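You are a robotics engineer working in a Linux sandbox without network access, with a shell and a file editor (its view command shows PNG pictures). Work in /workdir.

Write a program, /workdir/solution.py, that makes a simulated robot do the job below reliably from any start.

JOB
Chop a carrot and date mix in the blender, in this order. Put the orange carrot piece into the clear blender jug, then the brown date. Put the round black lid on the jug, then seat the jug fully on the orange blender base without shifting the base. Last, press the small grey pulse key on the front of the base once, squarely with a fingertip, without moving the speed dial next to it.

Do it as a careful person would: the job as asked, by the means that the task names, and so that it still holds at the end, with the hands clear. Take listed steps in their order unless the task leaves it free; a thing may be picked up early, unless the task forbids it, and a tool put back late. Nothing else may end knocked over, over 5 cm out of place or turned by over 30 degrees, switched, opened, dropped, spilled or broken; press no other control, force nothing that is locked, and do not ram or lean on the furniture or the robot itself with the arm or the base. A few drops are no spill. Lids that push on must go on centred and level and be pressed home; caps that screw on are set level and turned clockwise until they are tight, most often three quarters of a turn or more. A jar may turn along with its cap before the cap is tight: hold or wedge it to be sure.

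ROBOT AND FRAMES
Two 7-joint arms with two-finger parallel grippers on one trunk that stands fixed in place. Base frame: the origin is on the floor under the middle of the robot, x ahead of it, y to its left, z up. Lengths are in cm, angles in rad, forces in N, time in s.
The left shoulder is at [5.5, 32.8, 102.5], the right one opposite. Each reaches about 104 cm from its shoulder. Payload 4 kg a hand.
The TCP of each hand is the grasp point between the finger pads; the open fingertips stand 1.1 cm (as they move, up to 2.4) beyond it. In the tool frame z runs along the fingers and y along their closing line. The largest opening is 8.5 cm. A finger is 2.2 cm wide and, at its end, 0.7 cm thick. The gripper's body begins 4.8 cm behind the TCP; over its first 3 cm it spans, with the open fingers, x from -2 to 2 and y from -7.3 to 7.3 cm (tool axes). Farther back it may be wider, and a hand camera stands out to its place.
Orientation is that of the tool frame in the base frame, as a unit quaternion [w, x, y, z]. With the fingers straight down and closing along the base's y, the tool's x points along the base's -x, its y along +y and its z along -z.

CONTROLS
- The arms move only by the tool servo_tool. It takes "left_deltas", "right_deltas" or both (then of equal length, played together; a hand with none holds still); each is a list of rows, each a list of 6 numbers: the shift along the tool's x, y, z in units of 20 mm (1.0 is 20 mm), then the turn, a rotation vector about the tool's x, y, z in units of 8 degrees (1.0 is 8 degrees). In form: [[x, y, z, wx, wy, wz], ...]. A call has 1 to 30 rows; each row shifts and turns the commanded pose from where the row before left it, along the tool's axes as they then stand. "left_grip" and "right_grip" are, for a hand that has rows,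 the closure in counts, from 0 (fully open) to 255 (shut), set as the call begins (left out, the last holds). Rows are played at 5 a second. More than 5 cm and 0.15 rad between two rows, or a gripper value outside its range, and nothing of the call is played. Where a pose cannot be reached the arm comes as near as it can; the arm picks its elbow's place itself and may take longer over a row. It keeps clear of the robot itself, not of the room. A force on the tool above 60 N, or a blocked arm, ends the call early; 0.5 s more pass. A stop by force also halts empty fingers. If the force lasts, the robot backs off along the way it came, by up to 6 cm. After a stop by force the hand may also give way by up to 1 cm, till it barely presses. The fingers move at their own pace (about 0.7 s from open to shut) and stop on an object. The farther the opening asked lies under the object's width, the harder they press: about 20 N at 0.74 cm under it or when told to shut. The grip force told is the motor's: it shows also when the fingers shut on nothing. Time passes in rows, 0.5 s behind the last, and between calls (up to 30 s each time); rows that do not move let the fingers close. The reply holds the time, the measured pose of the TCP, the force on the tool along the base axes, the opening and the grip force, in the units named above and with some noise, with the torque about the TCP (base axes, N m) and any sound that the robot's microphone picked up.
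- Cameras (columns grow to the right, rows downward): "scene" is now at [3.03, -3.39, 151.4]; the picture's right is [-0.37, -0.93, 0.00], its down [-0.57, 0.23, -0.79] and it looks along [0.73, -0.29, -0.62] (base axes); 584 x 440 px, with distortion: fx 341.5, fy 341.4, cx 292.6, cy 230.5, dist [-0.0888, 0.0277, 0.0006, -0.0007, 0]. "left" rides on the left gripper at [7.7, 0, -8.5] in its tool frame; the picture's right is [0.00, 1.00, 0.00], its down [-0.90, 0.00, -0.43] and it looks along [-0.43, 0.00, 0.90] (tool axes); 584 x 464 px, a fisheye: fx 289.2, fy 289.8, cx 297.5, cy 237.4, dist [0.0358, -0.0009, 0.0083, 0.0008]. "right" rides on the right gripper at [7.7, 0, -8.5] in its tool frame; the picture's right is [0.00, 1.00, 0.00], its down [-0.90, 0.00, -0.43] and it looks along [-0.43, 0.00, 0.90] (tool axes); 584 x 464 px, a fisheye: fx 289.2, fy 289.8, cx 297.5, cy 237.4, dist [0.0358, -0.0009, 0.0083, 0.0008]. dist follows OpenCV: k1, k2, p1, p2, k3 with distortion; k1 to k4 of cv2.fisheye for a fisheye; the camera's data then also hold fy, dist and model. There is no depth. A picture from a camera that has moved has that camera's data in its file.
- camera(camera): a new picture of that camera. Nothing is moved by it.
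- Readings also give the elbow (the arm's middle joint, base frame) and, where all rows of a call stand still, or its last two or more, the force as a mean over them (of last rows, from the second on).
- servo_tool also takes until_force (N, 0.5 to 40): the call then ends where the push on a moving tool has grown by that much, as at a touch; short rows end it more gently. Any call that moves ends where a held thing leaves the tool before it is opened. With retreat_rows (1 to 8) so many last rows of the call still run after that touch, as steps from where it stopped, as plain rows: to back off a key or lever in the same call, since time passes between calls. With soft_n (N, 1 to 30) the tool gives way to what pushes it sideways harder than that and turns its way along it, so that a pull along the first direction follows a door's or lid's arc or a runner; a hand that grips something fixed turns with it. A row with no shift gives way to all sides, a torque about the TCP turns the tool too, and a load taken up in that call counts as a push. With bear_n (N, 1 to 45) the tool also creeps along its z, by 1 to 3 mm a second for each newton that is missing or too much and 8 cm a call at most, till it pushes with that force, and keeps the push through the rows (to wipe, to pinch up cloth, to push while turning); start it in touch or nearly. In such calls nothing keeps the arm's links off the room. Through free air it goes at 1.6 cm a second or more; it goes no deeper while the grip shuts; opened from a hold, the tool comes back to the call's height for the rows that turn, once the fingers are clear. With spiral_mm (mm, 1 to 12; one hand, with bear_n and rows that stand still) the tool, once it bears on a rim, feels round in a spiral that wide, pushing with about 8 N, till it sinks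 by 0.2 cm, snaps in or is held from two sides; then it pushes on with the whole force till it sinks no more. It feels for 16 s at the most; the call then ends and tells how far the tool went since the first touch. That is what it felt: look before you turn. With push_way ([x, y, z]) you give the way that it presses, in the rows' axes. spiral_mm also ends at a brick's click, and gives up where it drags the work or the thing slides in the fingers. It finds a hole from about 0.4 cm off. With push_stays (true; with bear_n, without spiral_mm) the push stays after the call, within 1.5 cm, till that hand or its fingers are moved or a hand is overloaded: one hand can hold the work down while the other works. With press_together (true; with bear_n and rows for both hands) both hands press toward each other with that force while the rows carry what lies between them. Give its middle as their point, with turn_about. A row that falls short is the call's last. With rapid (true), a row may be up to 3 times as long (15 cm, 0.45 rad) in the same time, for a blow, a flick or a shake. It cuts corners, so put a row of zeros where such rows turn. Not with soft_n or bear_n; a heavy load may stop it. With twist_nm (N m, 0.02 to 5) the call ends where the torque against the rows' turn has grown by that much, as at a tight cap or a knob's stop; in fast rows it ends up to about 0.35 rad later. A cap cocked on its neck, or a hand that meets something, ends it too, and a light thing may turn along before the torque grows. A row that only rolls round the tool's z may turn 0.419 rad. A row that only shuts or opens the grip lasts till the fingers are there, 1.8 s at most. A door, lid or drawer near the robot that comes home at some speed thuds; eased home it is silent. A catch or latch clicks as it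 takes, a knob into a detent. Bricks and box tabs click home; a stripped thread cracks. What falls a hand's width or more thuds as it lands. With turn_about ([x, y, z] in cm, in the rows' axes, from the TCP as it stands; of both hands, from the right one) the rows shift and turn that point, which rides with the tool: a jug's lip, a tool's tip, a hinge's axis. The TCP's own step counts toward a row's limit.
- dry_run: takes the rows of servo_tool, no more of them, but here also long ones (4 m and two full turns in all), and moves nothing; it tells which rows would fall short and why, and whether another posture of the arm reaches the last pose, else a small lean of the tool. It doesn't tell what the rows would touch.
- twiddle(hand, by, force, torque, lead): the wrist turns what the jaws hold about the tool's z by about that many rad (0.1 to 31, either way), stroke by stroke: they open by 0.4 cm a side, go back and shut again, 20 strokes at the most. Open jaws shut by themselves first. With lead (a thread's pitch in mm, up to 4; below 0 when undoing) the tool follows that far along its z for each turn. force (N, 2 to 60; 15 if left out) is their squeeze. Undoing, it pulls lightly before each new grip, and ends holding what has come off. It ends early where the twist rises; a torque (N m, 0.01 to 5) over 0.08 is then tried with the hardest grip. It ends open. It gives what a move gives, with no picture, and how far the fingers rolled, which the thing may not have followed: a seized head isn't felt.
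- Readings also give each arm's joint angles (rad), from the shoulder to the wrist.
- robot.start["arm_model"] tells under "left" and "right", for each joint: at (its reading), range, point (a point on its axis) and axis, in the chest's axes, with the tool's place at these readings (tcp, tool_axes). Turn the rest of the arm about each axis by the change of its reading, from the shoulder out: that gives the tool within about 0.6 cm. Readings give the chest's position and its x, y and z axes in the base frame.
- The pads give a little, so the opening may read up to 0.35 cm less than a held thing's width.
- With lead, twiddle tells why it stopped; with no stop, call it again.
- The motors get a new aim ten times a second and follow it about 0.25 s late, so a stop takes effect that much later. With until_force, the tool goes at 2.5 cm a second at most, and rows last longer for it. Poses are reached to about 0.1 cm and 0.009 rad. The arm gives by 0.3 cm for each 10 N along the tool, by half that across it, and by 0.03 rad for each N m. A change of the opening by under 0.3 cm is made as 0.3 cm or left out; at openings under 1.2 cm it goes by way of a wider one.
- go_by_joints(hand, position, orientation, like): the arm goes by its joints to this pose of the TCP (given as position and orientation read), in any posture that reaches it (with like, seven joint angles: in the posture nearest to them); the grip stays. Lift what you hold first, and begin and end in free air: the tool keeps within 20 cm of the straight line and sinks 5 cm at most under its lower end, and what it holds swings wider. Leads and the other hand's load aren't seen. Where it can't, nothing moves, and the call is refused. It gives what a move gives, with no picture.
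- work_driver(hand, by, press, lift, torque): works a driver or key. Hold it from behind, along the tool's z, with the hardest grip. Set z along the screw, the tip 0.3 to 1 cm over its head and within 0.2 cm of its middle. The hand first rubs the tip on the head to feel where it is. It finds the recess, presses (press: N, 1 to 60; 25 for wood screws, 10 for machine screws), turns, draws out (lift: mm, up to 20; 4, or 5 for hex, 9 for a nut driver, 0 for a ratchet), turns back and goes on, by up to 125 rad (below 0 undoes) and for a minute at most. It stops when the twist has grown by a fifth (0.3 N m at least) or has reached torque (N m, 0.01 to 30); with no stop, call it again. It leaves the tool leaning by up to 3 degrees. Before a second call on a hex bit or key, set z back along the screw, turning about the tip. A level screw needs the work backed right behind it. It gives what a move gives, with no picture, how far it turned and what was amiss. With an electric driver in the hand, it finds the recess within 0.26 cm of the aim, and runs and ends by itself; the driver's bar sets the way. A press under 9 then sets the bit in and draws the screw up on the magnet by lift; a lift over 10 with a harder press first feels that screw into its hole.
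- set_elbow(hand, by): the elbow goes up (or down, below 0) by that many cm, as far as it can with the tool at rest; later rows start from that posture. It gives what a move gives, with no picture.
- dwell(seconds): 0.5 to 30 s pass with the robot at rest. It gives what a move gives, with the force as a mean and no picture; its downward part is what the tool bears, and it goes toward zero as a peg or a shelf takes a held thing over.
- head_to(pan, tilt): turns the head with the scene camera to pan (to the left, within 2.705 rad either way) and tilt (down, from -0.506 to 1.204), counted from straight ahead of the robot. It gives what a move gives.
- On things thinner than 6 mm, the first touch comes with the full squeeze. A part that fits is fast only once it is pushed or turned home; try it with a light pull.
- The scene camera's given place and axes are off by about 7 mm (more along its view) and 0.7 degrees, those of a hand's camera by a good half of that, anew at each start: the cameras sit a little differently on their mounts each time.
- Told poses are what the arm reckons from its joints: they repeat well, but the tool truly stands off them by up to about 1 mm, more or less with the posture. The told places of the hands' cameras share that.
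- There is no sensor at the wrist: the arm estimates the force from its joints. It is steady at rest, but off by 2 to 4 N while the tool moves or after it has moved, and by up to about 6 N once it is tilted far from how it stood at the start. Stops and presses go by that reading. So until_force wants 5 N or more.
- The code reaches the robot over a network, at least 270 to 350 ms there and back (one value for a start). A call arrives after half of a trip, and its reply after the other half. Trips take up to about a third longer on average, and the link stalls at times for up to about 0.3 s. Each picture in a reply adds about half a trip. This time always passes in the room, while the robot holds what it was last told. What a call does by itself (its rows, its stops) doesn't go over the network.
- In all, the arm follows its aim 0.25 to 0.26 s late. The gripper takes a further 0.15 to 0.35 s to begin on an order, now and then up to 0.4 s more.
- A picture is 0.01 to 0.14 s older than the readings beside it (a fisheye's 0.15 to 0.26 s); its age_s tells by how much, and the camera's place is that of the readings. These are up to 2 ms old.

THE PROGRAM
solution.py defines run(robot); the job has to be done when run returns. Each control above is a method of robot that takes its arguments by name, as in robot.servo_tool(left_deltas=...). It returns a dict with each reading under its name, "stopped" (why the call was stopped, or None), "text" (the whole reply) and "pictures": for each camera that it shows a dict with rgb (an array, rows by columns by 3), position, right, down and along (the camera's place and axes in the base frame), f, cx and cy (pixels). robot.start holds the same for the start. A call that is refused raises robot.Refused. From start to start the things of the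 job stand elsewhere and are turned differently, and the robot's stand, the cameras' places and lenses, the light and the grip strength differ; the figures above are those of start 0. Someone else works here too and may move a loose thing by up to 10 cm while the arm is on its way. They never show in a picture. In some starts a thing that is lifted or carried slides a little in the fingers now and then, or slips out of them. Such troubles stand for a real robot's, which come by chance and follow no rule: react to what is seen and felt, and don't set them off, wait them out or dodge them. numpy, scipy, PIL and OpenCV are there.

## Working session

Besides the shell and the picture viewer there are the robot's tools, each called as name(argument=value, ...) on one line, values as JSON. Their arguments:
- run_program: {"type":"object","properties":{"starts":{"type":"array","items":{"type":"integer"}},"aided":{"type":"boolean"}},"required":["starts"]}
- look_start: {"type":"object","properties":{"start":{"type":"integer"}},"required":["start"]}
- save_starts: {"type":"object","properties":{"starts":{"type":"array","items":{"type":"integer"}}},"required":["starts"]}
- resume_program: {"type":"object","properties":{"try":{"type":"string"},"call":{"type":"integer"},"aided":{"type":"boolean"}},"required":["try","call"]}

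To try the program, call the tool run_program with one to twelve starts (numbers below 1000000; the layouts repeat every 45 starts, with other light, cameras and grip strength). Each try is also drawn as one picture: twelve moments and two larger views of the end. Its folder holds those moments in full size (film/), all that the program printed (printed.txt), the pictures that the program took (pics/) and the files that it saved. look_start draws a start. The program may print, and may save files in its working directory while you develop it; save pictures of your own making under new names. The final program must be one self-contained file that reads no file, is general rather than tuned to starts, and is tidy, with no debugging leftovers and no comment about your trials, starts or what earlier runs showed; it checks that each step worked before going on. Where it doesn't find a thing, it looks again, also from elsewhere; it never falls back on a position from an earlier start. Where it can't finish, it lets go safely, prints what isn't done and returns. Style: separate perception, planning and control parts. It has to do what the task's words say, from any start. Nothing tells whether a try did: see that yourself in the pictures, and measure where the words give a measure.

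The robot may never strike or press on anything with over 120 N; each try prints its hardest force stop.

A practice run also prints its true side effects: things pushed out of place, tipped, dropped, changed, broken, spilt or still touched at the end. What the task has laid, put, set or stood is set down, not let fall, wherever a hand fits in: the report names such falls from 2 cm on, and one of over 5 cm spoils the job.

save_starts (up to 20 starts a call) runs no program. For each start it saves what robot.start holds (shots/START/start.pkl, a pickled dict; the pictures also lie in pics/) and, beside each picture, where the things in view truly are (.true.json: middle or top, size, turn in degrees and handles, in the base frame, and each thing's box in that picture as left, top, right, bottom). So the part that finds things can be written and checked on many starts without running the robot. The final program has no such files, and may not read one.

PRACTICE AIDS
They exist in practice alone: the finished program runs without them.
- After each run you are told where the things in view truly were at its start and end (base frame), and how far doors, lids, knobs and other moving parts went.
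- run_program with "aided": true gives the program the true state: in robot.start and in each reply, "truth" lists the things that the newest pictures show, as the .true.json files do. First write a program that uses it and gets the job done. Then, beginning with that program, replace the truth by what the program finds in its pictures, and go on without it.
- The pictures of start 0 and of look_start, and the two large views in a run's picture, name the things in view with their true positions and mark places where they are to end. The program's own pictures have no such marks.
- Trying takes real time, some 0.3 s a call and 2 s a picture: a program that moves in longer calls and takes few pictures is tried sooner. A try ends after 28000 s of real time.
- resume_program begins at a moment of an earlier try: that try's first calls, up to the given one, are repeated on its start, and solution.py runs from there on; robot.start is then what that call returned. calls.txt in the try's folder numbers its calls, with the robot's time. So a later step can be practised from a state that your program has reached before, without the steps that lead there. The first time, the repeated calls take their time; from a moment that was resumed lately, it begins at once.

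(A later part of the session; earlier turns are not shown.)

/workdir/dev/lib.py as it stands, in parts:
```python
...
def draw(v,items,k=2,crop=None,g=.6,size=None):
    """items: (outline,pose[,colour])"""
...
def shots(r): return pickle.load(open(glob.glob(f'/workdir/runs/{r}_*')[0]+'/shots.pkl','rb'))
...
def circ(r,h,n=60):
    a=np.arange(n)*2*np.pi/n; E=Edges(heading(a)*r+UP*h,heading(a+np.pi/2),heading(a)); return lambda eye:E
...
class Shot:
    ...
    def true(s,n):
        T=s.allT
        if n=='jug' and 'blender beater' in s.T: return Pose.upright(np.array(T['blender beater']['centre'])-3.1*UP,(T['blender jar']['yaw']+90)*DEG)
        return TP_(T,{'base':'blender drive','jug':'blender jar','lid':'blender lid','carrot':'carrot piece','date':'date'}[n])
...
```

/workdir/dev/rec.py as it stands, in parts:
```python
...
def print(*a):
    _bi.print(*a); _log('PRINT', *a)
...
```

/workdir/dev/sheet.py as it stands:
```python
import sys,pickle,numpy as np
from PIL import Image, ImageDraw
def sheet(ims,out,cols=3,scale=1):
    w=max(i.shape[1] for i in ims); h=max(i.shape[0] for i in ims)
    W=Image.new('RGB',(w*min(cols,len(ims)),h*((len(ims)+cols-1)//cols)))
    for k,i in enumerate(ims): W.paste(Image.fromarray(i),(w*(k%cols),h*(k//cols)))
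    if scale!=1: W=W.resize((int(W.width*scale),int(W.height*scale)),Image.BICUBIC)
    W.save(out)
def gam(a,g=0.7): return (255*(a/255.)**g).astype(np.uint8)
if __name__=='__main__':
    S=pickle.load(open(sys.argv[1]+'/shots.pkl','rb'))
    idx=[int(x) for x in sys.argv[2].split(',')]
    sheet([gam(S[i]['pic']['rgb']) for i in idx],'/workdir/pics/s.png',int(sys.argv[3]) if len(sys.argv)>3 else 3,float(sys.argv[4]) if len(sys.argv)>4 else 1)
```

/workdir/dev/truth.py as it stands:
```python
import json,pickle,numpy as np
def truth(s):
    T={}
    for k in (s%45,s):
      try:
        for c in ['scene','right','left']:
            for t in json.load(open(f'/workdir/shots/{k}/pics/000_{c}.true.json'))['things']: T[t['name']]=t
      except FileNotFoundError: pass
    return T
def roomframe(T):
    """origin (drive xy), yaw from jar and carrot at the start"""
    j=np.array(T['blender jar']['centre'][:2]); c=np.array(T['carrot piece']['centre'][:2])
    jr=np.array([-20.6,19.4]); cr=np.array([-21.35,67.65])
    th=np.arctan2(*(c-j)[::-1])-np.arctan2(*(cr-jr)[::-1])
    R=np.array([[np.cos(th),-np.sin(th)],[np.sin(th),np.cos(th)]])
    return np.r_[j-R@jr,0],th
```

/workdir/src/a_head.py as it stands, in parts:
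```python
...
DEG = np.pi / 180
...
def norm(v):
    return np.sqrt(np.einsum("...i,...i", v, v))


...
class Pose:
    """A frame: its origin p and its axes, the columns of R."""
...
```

run_program(starts=[1,2], aided=true)

```text
start 1: the program ran to its end; ended at 150 s after 55 calls; force stops 0; side effects: none; picture: runs/018_start1/film.png
truly, at the start (base frame, cm): carrot piece middle [61.1, -1.4, 86.3], turned 175.0 degrees; blender jar middle [57.4, -49.5, 97.5], turned 130.0 degrees; date middle [66.8, 8.9, 85.8], turned 158.0 degrees; blender lid middle [60.0, -18.9, 87.5], turned 83.0 degrees; blender pulse key middle [65.3, -73.7, 96.4], slid to -0.0 (shut 0.0, open 0.4); blender speed dial middle [65.2, -67.5, 95.7], turned to 0.0 degrees (shut 0.0, open 100.0); blender beater middle [59.1, -48.1, 88.0], turned to -0.0 degrees (shut 0.0, open 360.0); faceted water tumbler middle [76.2, 35.4, 93.8], turned 175.0 degrees; juicer switch middle [73.4, -45.5, 91.5], turned to -0.0 degrees (shut 0.0, open 44.0)
truly, at the end (base frame, cm): carrot piece middle [61.4, -48.2, 88.5], turned 8.0 degrees; blender jar middle [57.4, -49.5, 97.5], turned 130.0 degrees; date middle [69.2, 13.1, 85.3], turned -151.0 degrees; blender lid middle [60.0, -18.9, 87.5], turned 83.0 degrees; blender jar mouth top [59.1, -48.0, 109.9], turned 130.0 degrees; blender drive top [76.1, -70.7, 101.5], turned -95.0 degrees; blender speed dial middle [65.2, -67.5, 95.7], turned to 0.0 degrees (shut 0.0, open 100.0); faceted water tumbler middle [84.2, 29.5, 93.8], turned 175.0 degrees; faceted water tumbler middle [76.2, 35.4, 93.8], turned 175.0 degrees; cutlery basket middle [81.5, -13.0, 91.5], turned 175.0 degrees; round glass drainer middle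 [84.3, 38.0, 94.4], turned 175.0 degrees; faceted water tumbler middle [92.3, 35.3, 93.8], turned 175.0 degrees; faceted water tumbler middle [79.3, 44.9, 93.8], turned 175.0 degrees; faceted water tumbler middle [89.3, 44.8, 93.8], turned 175.0 degrees
truly, parts that move: blender pulse key slides from 0 (shut) to 4 (open) mm: -0 at the start, -0 to -0 on the way, -0 at the end; blender speed dial turns from 0 (shut) to 100 (open) degrees: 0 at the start, 0 to 0 on the way, 0 at the end; blender beater turns from 0 (shut) to 360 (open) degrees: -0 at the start, -31.2 to -0 on the way, -31.2 at the end; juicer switch turns from 0 (shut) to 44 (open) degrees: -0 at the start, -0 to -0 on the way, -0 at the end
Trouble: the fingers missed the date.
Trouble: the fingers missed the date.
Trouble: the fingers missed the date.
Trouble: the fingers missed the date.
Trouble: the fingers missed the date.
Not done: put the date into the jug; put the lid on; seat the jug on the base; press the pulse key.
t 149 real 252 cpu 13 pics 16

start 2: the program crashed; ended at 130 s after 41 calls; force stops 0; side effects: blender lid is still touched; picture: runs/018_start2/film.png
truly, at the start (base frame, cm): carrot piece middle [29.8, 51.0, 86.3], turned -133.0 degrees; blender jar middle [65.9, 19.0, 97.5], turned -178.0 degrees; date middle [43.2, 47.0, 85.8], turned -154.0 degrees; blender lid middle [49.5, 36.1, 87.5], turned -133.0 degrees; blender jar mouth top [65.8, 21.2, 109.9], turned -178.0 degrees; blender drive top [94.1, 21.0, 101.5], turned -43.0 degrees; blender speed dial middle [84.9, 14.3, 95.7], turned to 0.0 degrees (shut 0.0, open 100.0); 10 litre water bottle middle [72.5, -27.7, 108.0], turned -133.0 degrees; 20 litre water bottle middle [50.2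, -35.7, 111.0], turned -133.0 degrees; steel table spoon middle [47.7, 56.3, 94.1], turned 48.0 degrees; steel table spoon middle [53.9, 55.7, 94.1], turned 119.0 degrees; steel table spoon middle [46.6, 62.4, 94.1], turned -24.0 degrees; cutlery basket middle [51.3, 60.2, 91.5], turned -133.0 degrees; steel table spoon middle [56.4, 61.3, 94.0], turned -169.0 degrees; deep plastic bowl middle [62.1, -58.2, 115.4], turned -133.0 degrees; dish liquid bottle middle [34.3, -44.2, 102.9], turned -103.0 degrees
truly, at the end (base frame, cm): carrot piece middle [64.4, 22.9, 89.9], turned 59.0 degrees; blender jar middle [65.8, 19.0, 97.5], turned -177.0 degrees; date middle [68.7, 22.8, 87.6], turned -87.0 degrees; blender lid middle [65.8, 21.4, 117.3], turned -140.0 degrees; blender jar mouth top [65.7, 21.2, 109.9], turned -177.0 degrees; blender drive top [94.1, 21.0, 101.5], turned -43.0 degrees; blender pulse key middle [89.9, 10.6, 96.4], slid to -0.0 (shut 0.0, open 0.4); blender speed dial middle [84.9, 14.3, 95.7], turned to 0.0 degrees (shut 0.0, open 100.0); 10 litre water bottle middle [72.5, -27.7, 108.0], turned -133.0 degrees; 20 litre water bottle middle [50.2, -35.7, 111.0], turned -133.0 degrees; juicer switch middle [72.4, 34.1, 91.5], turned to -0.0 degrees (shut 0.0, open 44.0); blender beater middle [65.7, 21.2, 88.0], turned to 31.9 degrees (shut 0.0, open 360.0); centrifugal juicer middle [70.0, 44.1, 102.9], turned -43.0 degrees; deep plastic bowl middle [62.1, -58.2, 115.4], turned -133.0 degrees; dish liquid bottle middle [34.3, -44.2, 102.9], turned -103.0 degrees; blender middle [94.0, 21.0, 93.9], turned -43.0 degrees
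truly, parts that move: blender speed dial turns from 0 (shut) to 100 (open) degrees: 0 at the start, 0 to 0 on the way, 0 at the end; blender beater turns from 0 (shut) to 360 (open) degrees: -0 at the start, -0 to 31.9 on the way, 31.9 at the end; juicer switch turns from 0 (shut) to 44 (open) degrees: -0 at the start, -0 to -0 on the way, -0 at the end; blender pulse key slides from 0 (shut) to 4 (open) mm: -0 at the start, -0 to -0 on the way, -0 at the end
Trouble: the lid does not lie right in the hand.
Trouble: the left arm finds no free way.
t 128 real 262 cpu 17 pics 13
Traceback (most recent call last):
  File "solution.py", line 1897, in run
    try: _run(_Proxy(robot))
         ~~~~^^^^^^^^^^^^^^^
  File "solution.py", line 1805, in run
    cook.attempt(step, tries)
    ~~~~~~~~~~~~^^^^^^^^^^^^^
  File "solution.py", line 1893, in _att
    _S.cook = self; _S.step = getattr(step, '__name__', None) or step.args[0]; _log('=== STEP', _S.step); return _a(self, step, tries)
                                                                                                                 ~~^^^^^^^^^^^^^^^^^^^
  File "solution.py", line 1605, in attempt
    return step()
  File "solution.py", line 1686, in put_lid_on
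    arm, poses = self.scout.close_in("lid", [lambda lid: lid_grasps(lid, jug, self.lid_home)])
                 ~~~~~~~~~~~~~~~~~~~^^^^^^^^^^^^^^^^^^^^^^^^^^^^^^^^^^^^^^^^^^^^^^^^^^^^^^^^^^
  File "solution.py", line 1568, in close_in
    for _ in islice(self.sightings(name, whole), 3):
             ~~~~~~^^^^^^^^^^^^^^^^^^^^^^^^^^^^^^^^
  File "solution.py", line 1544, in sightings
    if self.look("scene", name, anywhere=True) and knows():
       ~~~~~~~~~^^^^^^^^^^^^^^^^^^^^^^^^^^^^^^
  File "solution.py", line 1509, in look
    return {other: self.kitchen.spot(other, view, anywhere and other == name, other == name)
           ~~~~~~~~~~~~~~~~~~~~~~~~~~~~~~~~~~~~~~~~~~~~~~~~~~~~~~~~~~~~~~~~~~~~~~~~~~~~~~~~~
KeyError: 'lid'
```

```bash
cd /workdir; sed -n '/STEP date/,$p' runs/018_start1/log.txt | head -50; echo; sed -n '/STEP date/,$p' runs/018_start2/log.txt
```

```text
   56 === STEP date
   56 plan R cost 0.96 (0.55) lead 1 route None yaw 14 pitch 74 [ 0.52  0.93 -0.44  0.77  0.52  1.28 -1.37]
   64    R servo 22  [-18.4  77.5  10.9] F [ 0.9 -0.7 -0.9] w 4.35
   66    R servo 7 _grip=100 [-18.4  77.5  10.9] F [ 0.8 -0.7 -1.1] w 5.17
   66 PIC 9 right eye [-13.8  74.   20.1]
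   66       see 9 r date s0.40 n24 err [ 0.24 -0.14  0.  ] -1deg
   72    R servo 19 force=8.0 [-16.4  78.1   3.2] F [-0.4  0.5  0.8] w 5.17
   75    R servo 7 _grip=255 [-16.4  78.1   3.3] F [-0.2  0.6  0.9] w 0.65
   78    R servo 7 _grip=100 [-16.4  78.1   3.3] F [-0.3  0.6  1. ] w 5.24
   78 PRINT Trouble: the fingers missed the date.
   80    R servo 7  [-18.4  77.4  10.8] F [ 0.4 -0.4  0.4] w 5.24
   80 plan R cost 0.60 (0.55) lead 1 route None yaw 18 pitch 74 [ 0.51  0.93 -0.44  0.78  0.5   1.26 -1.31]
   82    R servo 2  [-18.4  77.4  10.8] F [ 0.5 -0.4  0.3] w 5.24
   82 PIC 10 right eye [-13.7  74.1  20. ]
   82       see 10 r date s0.36 n24 err [ 0.28 -0.54  0.5 ] 2deg
   82 plan R cost 0.61 (0.55) lead 1 route None yaw 19 pitch 74 [ 0.53  0.97 -0.44  0.69  0.51  1.3  -1.26]
   84    R servo 2  [-17.5  78.4  10.8] F [ 1.4 -2.9  0.9] w 5.24
   84 PIC 11 right eye [-12.6  75.2  20.1]
   84       see 11 r date s0.42 n24 err [ 0.1  -0.21  0.5 ] 2deg
   90    R servo 19 force=8.0 [-15.6  79.3   3.1] F [ 0.4 -0.3 -0.4] w 5.24
   93    R servo 7 _grip=255 [-15.6  79.3   3.2] F [ 0.4 -0.5  1.8] w 0.0
   96    R servo 7 _grip=98 [-15.6  79.4   3.2] F [ 0.5 -0.5 -0.3] w 5.28
   96 PRINT Trouble: the fingers missed the date.
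   98    R servo 7  [-17.7  78.7  10.8] F [ 1.4 -0.9 -0.5] w 5.28
   98 plan R cost 0.61 (0.55) lead 1 route None yaw 19 pitch 74 [ 0.53  0.97 -0.44  0.69  0.51  1.31 -1.27]
  100    R servo 2  [-17.6  78.6  10.9] F [ 1.4 -0.7 -0.6] w 5.28
  100 PIC 12 right eye [-12.8  75.5  20.1]
  100       see 12 r date s0.46 n24 err [-0.   -0.35  0.5 ] 10deg
  106    R servo 23 force=8.0 [-15.4  79.6   3.1] F [ 0.6 -1.2  0. ] w 5.28
  110    R servo 7 _grip=255 [-15.4  79.6   3.2] F [ 1.  -1.8  1.1] w 0.0
  113    R servo 7 _grip=97 [-15.4  79.6   3.1] F [ 1.6 -1.  -1.2] w 5.32
  113 PRINT Trouble: the fingers missed the date.
  115    R servo 7  [-17.3  78.4  10.8] F [ 2.2  0.1 -0.6] w 5.32
  115 plan R cost 0.62 (0.55) lead 1 route None yaw 30 pitch 74 [ 0.48  0.97 -0.5   0.71  0.5   1.28 -1.06]
  117    R servo 2  [-17.2  78.5  10.8] F [ 2.3 -0.3 -0.1] w 5.32
  117 PIC 13 right eye [-11.9  76.3  20. ]
  117       see 13 r date s0.36 n24 err [ 0.1  -0.36  0.5 ] 12deg
  122    R servo 19 force=8.0 [-15.2  79.7   3.2] F [ 1.3  0.2 -0.8] w 5.32
  125    R servo 7 _grip=255 [-15.2  79.7   3.2] F [ 1.   0.  -0.7] w 0.0
  129    R servo 7 _grip=95 [-15.2  79.7   3.2] F [ 1.  -0.1 -0.7] w 5.32
  129 PRINT Trouble: the fingers missed the date.
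  131    R servo 7  [-17.   78.6  10.9] F [ 0.6 -1.9 -0.9] w 5.32
  131 plan R cost 0.62 (0.55) lead 1 route None yaw 33 pitch 74 [ 0.47  0.98 -0.52  0.69  0.51  1.28 -1.  ]
  133    R servo 2  [-16.9  78.6  10.8] F [ 0.7 -2.1 -1.4] w 5.32
  133 PIC 14 right eye [-11.5  76.6  20. ]
  133       see 14 r date s0.34 n24 err [ 0.08 -0.33  0.5 ] 14deg
  133 plan R cost 0.76 (0.66) lead 1 route None yaw 25 pitch 66 [ 0.45  0.88 -0.55  1.    0.68  1.02 -0.66]
  136    R servo 6  [-17.9  79.3  10.3] F [ 1.9  0.2 -1.3] w 5.32
  136 PIC 15 right eye [-14.8  80.9  20.6]
  136       see 15 r date s0.38 n24 err [ 0.04 -0.08  0.5 ] 7deg

   48 === STEP date
   48 plan L cost 2.14 (0.41) lead None route 2 yaw -43 pitch 78 [-0.19  0.15  0.29  2.04 -0.18  0.77 -2.62]
   56    L JOINTS err 0.01 q [ 0.22  0.13 -0.46  1.46  0.51  1.5  -1.52] [-32.5  36.5  31.4] F [-0.4 -1.9 -0.8] w 4.29
   60    L JOINTS err 0.03 q [-0.19  0.15  0.29  2.04 -0.18  0.77 -2.62] [-15.8  56.7  10.7] F [-0.6 -0.9 -0.9] w 4.29
   60 plan L cost 1.47 (0.41) lead 3 route None yaw -43 pitch 78 [-0.21  0.15  0.27  2.04 -0.17  0.77 -2.63]
   63    L servo 4  [-15.9  56.7  10.8] F [-0.7 -1.  -0.1] w 4.29
   65    L servo 7 _grip=100 [-15.9  56.7  10.8] F [-0.8 -0.9 -0.1] w 5.21
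   65 PIC 6 left eye [-22.8  63.2  18. ]
   65       see 6 l jug s0.59 n60 nohandle err [ 0.19  0.12 -0.08] -1deg
   65       see 6 l lid s0.79 n33 err [ 0.09 -0.06 -0.09]
   65       see 6 l date s0.48 n24 err [0.15 0.13 0.  ] 3deg
   71    L servo 19 force=8.0 [-14.7  55.5   2.9] F [-0.1 -1.4 -0.7] w 5.21
   74    L servo 7 _grip=255 [-14.7  55.5   2.9] F [ 0.  -1.3 -0.8] w 1.41
   76    L servo 5  [-14.6  55.4   8.9] F [-0.3  0.1 -1.1] w 1.41
   76 plan L cost 1.69 (0.05) lead None route 2 yaw -18 pitch 75 [ 0.35  0.66  0.21  0.54  0.04  1.75 -0.71]
   80    L JOINTS err 0.03 q [ 0.03 -0.05  0.02  1.65 -0.25  1.17 -2.19] [-28.6  38.3  30.8] F [-0.7  0.1 -1.3] w 1.41
   85    L JOINTS err 0.03 q [ 0.35  0.66  0.21  0.54  0.04  1.75 -0.71] [-18.9  21.4  32.3] F [ 0.4  0.3 -1.7] w 1.41
   85 plan L cost 0.05 (0.05) lead 1 route None yaw -18 pitch 75 [ 0.34  0.66  0.19  0.54  0.06  1.75 -0.71]
   86    L servo 2  [-18.9  21.3  32.5] F [-0.2  0.6 -0.2] w 1.41
   86 PIC 7 left eye [-13.9  19.9  43.3]
   86       see 7 l base s0.59 n147 err [0.03 0.08 0.19] 1deg
   86       see 7 l jug s0.60 n128 err [0.09 0.01 0.05] 0deg
   86       see 7 l lid s0.60 n47 err [ 0.25  0.03 -0.14]
   93    L servo 23 force=8.0 [-19.2  21.1  21.6] F [ 0.  -0.3  0.5] w 1.41
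   96    L servo 7 _grip=168 [-19.2  21.1  21.6] F [ 0.1 -0.1  0.6] w 2.89 !! heard: thud
   98    L servo 9  [-19.3  21.1  32.5] F [-0.8  0.4  0.3] w 2.89
   98 PIC 8 left eye [-14.3  19.8  43.3]
   98       see 8 l base s0.62 n147 err [0.03 0.08 0.21] 1deg
   98       see 8 l jug s0.59 n134 err [ 0.07 -0.    0.07] 0deg
   98       see 8 l lid s0.66 n40 err [ 0.23  0.04 -0.12]
   98 === STEP put_lid_on
   98 plan L cost 0.19 (0.10) lead 3 route None yaw -27 pitch 69 [ 0.35  0.24  0.17  1.87  0.2   0.74 -0.66]
  104    L servo 15  [-22.3  36.4  13.1] F [ 0.  -1.2 -1.1] w 2.89
  107    L servo 7 _grip=0 [-22.3  36.4  13.2] F [ 0.1 -1.1 -1.1] w 8.51
  107 PIC 9 left eye [-18.5  34.6  24.4]
  107       see 9 l jug s0.55 n69 nohandle err [ 0.15 -0.02  0.04] 0deg
  107       see 9 l lid s0.76 n48 err [ 0.22 -0.03  0.01]
  112    L servo 17 force=8.0 [-20.   35.    5.8] F [ 0.6  0.3 -0.9] w 8.51
  115    L servo 7 _grip=255 [-20.   35.    5.8] F [ 0.7  0.4 -0.8] w 5.81
  117    L servo 5  [-20.   35.1  10.9] F [-1.3 -0.5 -0.9] w 5.81
  117 plan L cost 0.47 (0.00) lead 1 route None yaw -33 pitch 70 [ 0.14 -0.12  0.24  1.52  0.08  1.4  -0.15]
  122    L servo 21  [-20.9  51.1  35.6] F [-0.9 -0.8 -0.6] w 5.81
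  122 PIC 10 left eye [-17.2  49.   46.7]
  122       see 10 l base s0.53 n94 err [-0.17 -0.1   0.48] -3deg
  122       see 10 l jug s0.79 n153 err [0.18 0.11 0.08] -1deg
  128    L servo 21  [-18.7  21.2  35.5] F [-0.3 -0.2 -0.6] w 5.81
  128 PIC 11 left eye [-15.2  19.1  46.8]
  128       HELD 11 find_held_lid none
  128 PRINT Trouble: the lid does not lie right in the hand.
  128 NOPLAN 0
  128 PRINT Trouble: the left arm finds no free way.
  128 PIC 12 scene eye [-73.7  57.   66.3]
  128       see 12 s base s0.95 n121 err [ 0.03  0.74 -0.56] 0deg
  128       see 12 s jug s0.77 n149 err [ 0.1   0.5  -0.16] -0deg
  128 PRINT t 128 real 262 cpu 17 pics 13
```

```bash
cd /workdir/dev; cat >> lib.py <<'E'
def rec(r,k=None):
    return [Shot(d) for d in pickle.load(open(glob.glob('/workdir/runs/%03d_start%s'%(int(r),'*' if k is None else k))[0]+'/shots.pkl','rb'))]
E
cat > t8.py <<'E'
from lib import *
S=rec(18,1); ims=[]
for i in (9,10,12,15):
    s=S[i]; print(s.T['date']); ims.append(draw(s.view,[(date_outline,s.true('date'))],crop=70,size=480))
S=rec(18,2)
ims.append(draw(S[6].view,[(date_outline,S[6].true('date'))],crop=70,size=480))
s=S[11]; L=s.tools['left']@Pose(*s.loads['left'][1]); ims.append(draw(s.view,[(lid_outline,L)],k=.82)); print(s.T['blender lid'],L.p,L.tilt/DEG)
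sheet(ims,'/tmp/a.png',3)
E
python t8.py; grep -h heard ../runs/018*/log.txt
```

```text
{'name': 'date', 'centre': [66.8, 8.9, 85.8], 'size': [3.8, 1.9, 1.8], 'yaw': 158.0, 'tilt': 12, 'foot_top_z': [84.7, 87.0]}
{'name': 'date', 'centre': [67.8, 10.2, 85.3], 'size': [3.8, 1.9, 1.8], 'yaw': 156.0, 'tilt': 106, 'foot_top_z': [84.0, 86.6]}
{'name': 'date', 'centre': [68.1, 10.6, 85.3], 'size': [3.8, 1.9, 1.8], 'yaw': 159.0, 'tilt': 106, 'foot_top_z': [84.0, 86.6]}
{'name': 'date', 'centre': [68.6, 11.5, 85.3], 'size': [3.8, 1.9, 1.8], 'yaw': -170.0, 'tilt': 106, 'foot_top_z': [84.0, 86.6]}
{'name': 'blender lid', 'centre': [65.8, 21.4, 117.2], 'size': [16.0, 16.0, 5.2], 'yaw': -140.0, 'tilt': 0, 'foot_top_z': [114.6, 119.9], 'handles': [[65.8, 21.4, 118.8]]} [ 65.95  21.43 114.69] 0.2071382465306319
   54    R servo 7 _grip=125 [-19.2  21.1  21.5] F [1.4 0.3 0.2] w 4.35 !! heard: thud
   46    L servo 7 _grip=126 [-19.1  21.5  21.4] F [ 0.8 -0.7 -0.3] w 4.29 !! heard: thud
   96    L servo 7 _grip=168 [-19.2  21.1  21.6] F [ 0.1 -0.1  0.6] w 2.89 !! heard: thud
```

View /tmp/a.png

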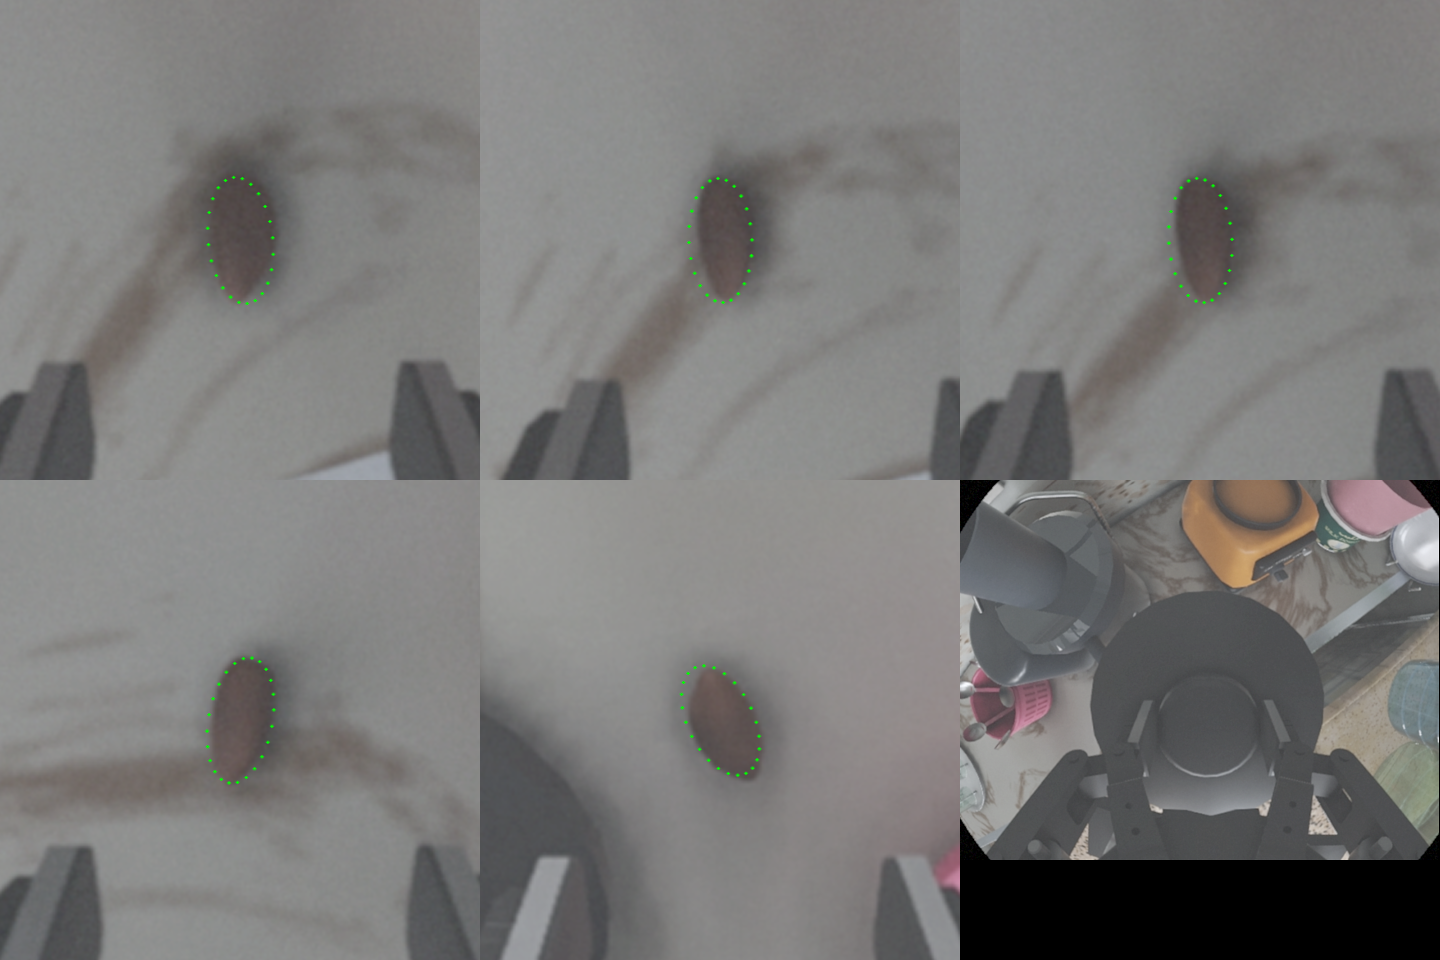

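```bash
cd /workdir/dev; cat > t8.py <<'E'
from lib import *
for k in (1,2):
  S=rec(18,k); last={}
  for i,s in enumerate(S):
    for n in ('blender lid','date','carrot piece','blender jar'):
        if n in s.T:
            c=np.array(s.T[n]['centre'])
            if n in last and norm(c-last[n][0])>.5: print(k,i,n,'between',last[n][1],s.t,c-last[n][0])
            last[n]=c,s.t
ims=[]
for k,i in ((1,7),(1,8),(2,7),(2,8)):
    s=rec(18,k)[i]; ims.append(draw(s.view,[(circ(5.2,2.2,8),s.true('jug'))],crop=25,size=400))
sheet(ims,'/tmp/a.png',4)
print({(t['date']['tilt'],t['date']['centre'][2]) for t in map(truth,range(45)) if 'date' in t})
E
python t8.py; sed -n '/STEP carrot/,/STEP date/p' ../runs/018_start2/log.txt | grep -v see
```

```text
1 7 carrot piece between 22.8 44.5 [ -1.8 -47.   29.7]
1 8 carrot piece between 44.5 56.5 [  2.1   0.2 -27.5]
1 10 date between 66.4 82.0 [ 1.   1.3 -0.5]
1 14 date between 116.9 132.8 [0.4 0.7 0. ]
2 4 carrot piece between 11.9 36.5 [ 35.9 -29.6  29.7]
2 5 carrot piece between 36.5 48.1 [ -1.8   2.  -25.6]
2 7 blender lid between 65.4 86.5 [ 5.1 -6.3  0.1]
2 7 date between 65.4 86.5 [ 23.1 -25.4  29.8]
2 8 date between 86.5 98.4 [  2.4   1.2 -28. ]
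2 8 carrot piece between 86.5 98.4 [ 0.5 -0.5 -0.5]
2 10 blender lid between 106.6 122.0 [-12.4   9.9  29.6]
2 11 blender lid between 122.0 128.4 [ 23.6 -18.3   0. ]
{(12, 85.8)}
    6 === STEP carrot
    9    L servo 7 _grip=63 [-30.3  51.3  28. ] F [ 0.   0.2 -0.1] w 6.42
    9 plan L cost 0.13 (0.00) lead 1 route None yaw 77 pitch 90 [-1.74  0.36 -1.36  2.06  0.41  1.04 -1.99]
   12    L servo 10  [-22.7  69.   10.6] F [ 0.  -1.5  0.9] w 6.42
   12 PIC 3 left eye [-21.1  76.6  19.7]
   17    L servo 18 force=8.0 [-22.5  68.5   2.6] F [ 0.8 -0.9  0.5] w 6.42
   20    L servo 7 _grip=255 [-22.5  68.6   2.7] F [ 0.8 -0.8  0.7] w 2.85
   22    L servo 5  [-22.6  68.5   8.6] F [ 1.3 -1.3 -0.3] w 2.85
   22 plan L cost 0.99 (0.05) lead 3 route None yaw -47 pitch 75 [-0.13  0.78 -1.33  0.68  1.02  1.81 -0.56]
   30    L servo 30  [-21.7  52.3  32.2] F [-0.1 -0.4  0.1] w 2.85
   36    L servo 27  [-20.2  22.5  32.3] F [-0.5 -0.3  0.5] w 2.85
   36 PIC 4 left eye [-16.6  18.8  43.1]
   43    L servo 23 force=8.0 [-19.   21.5  21.4] F [ 0.7 -0.8 -0.8] w 2.81
   46    L servo 7 _grip=126 [-19.1  21.5  21.4] F [ 0.8 -0.7 -0.3] w 4.29 !! heard: thud
   48    L servo 9  [-19.1  21.5  32.5] F [-0.3  0.3 -1.2] w 4.29
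   48 PIC 5 left eye [-15.4  17.8  43.3]
   48 === STEP date
```

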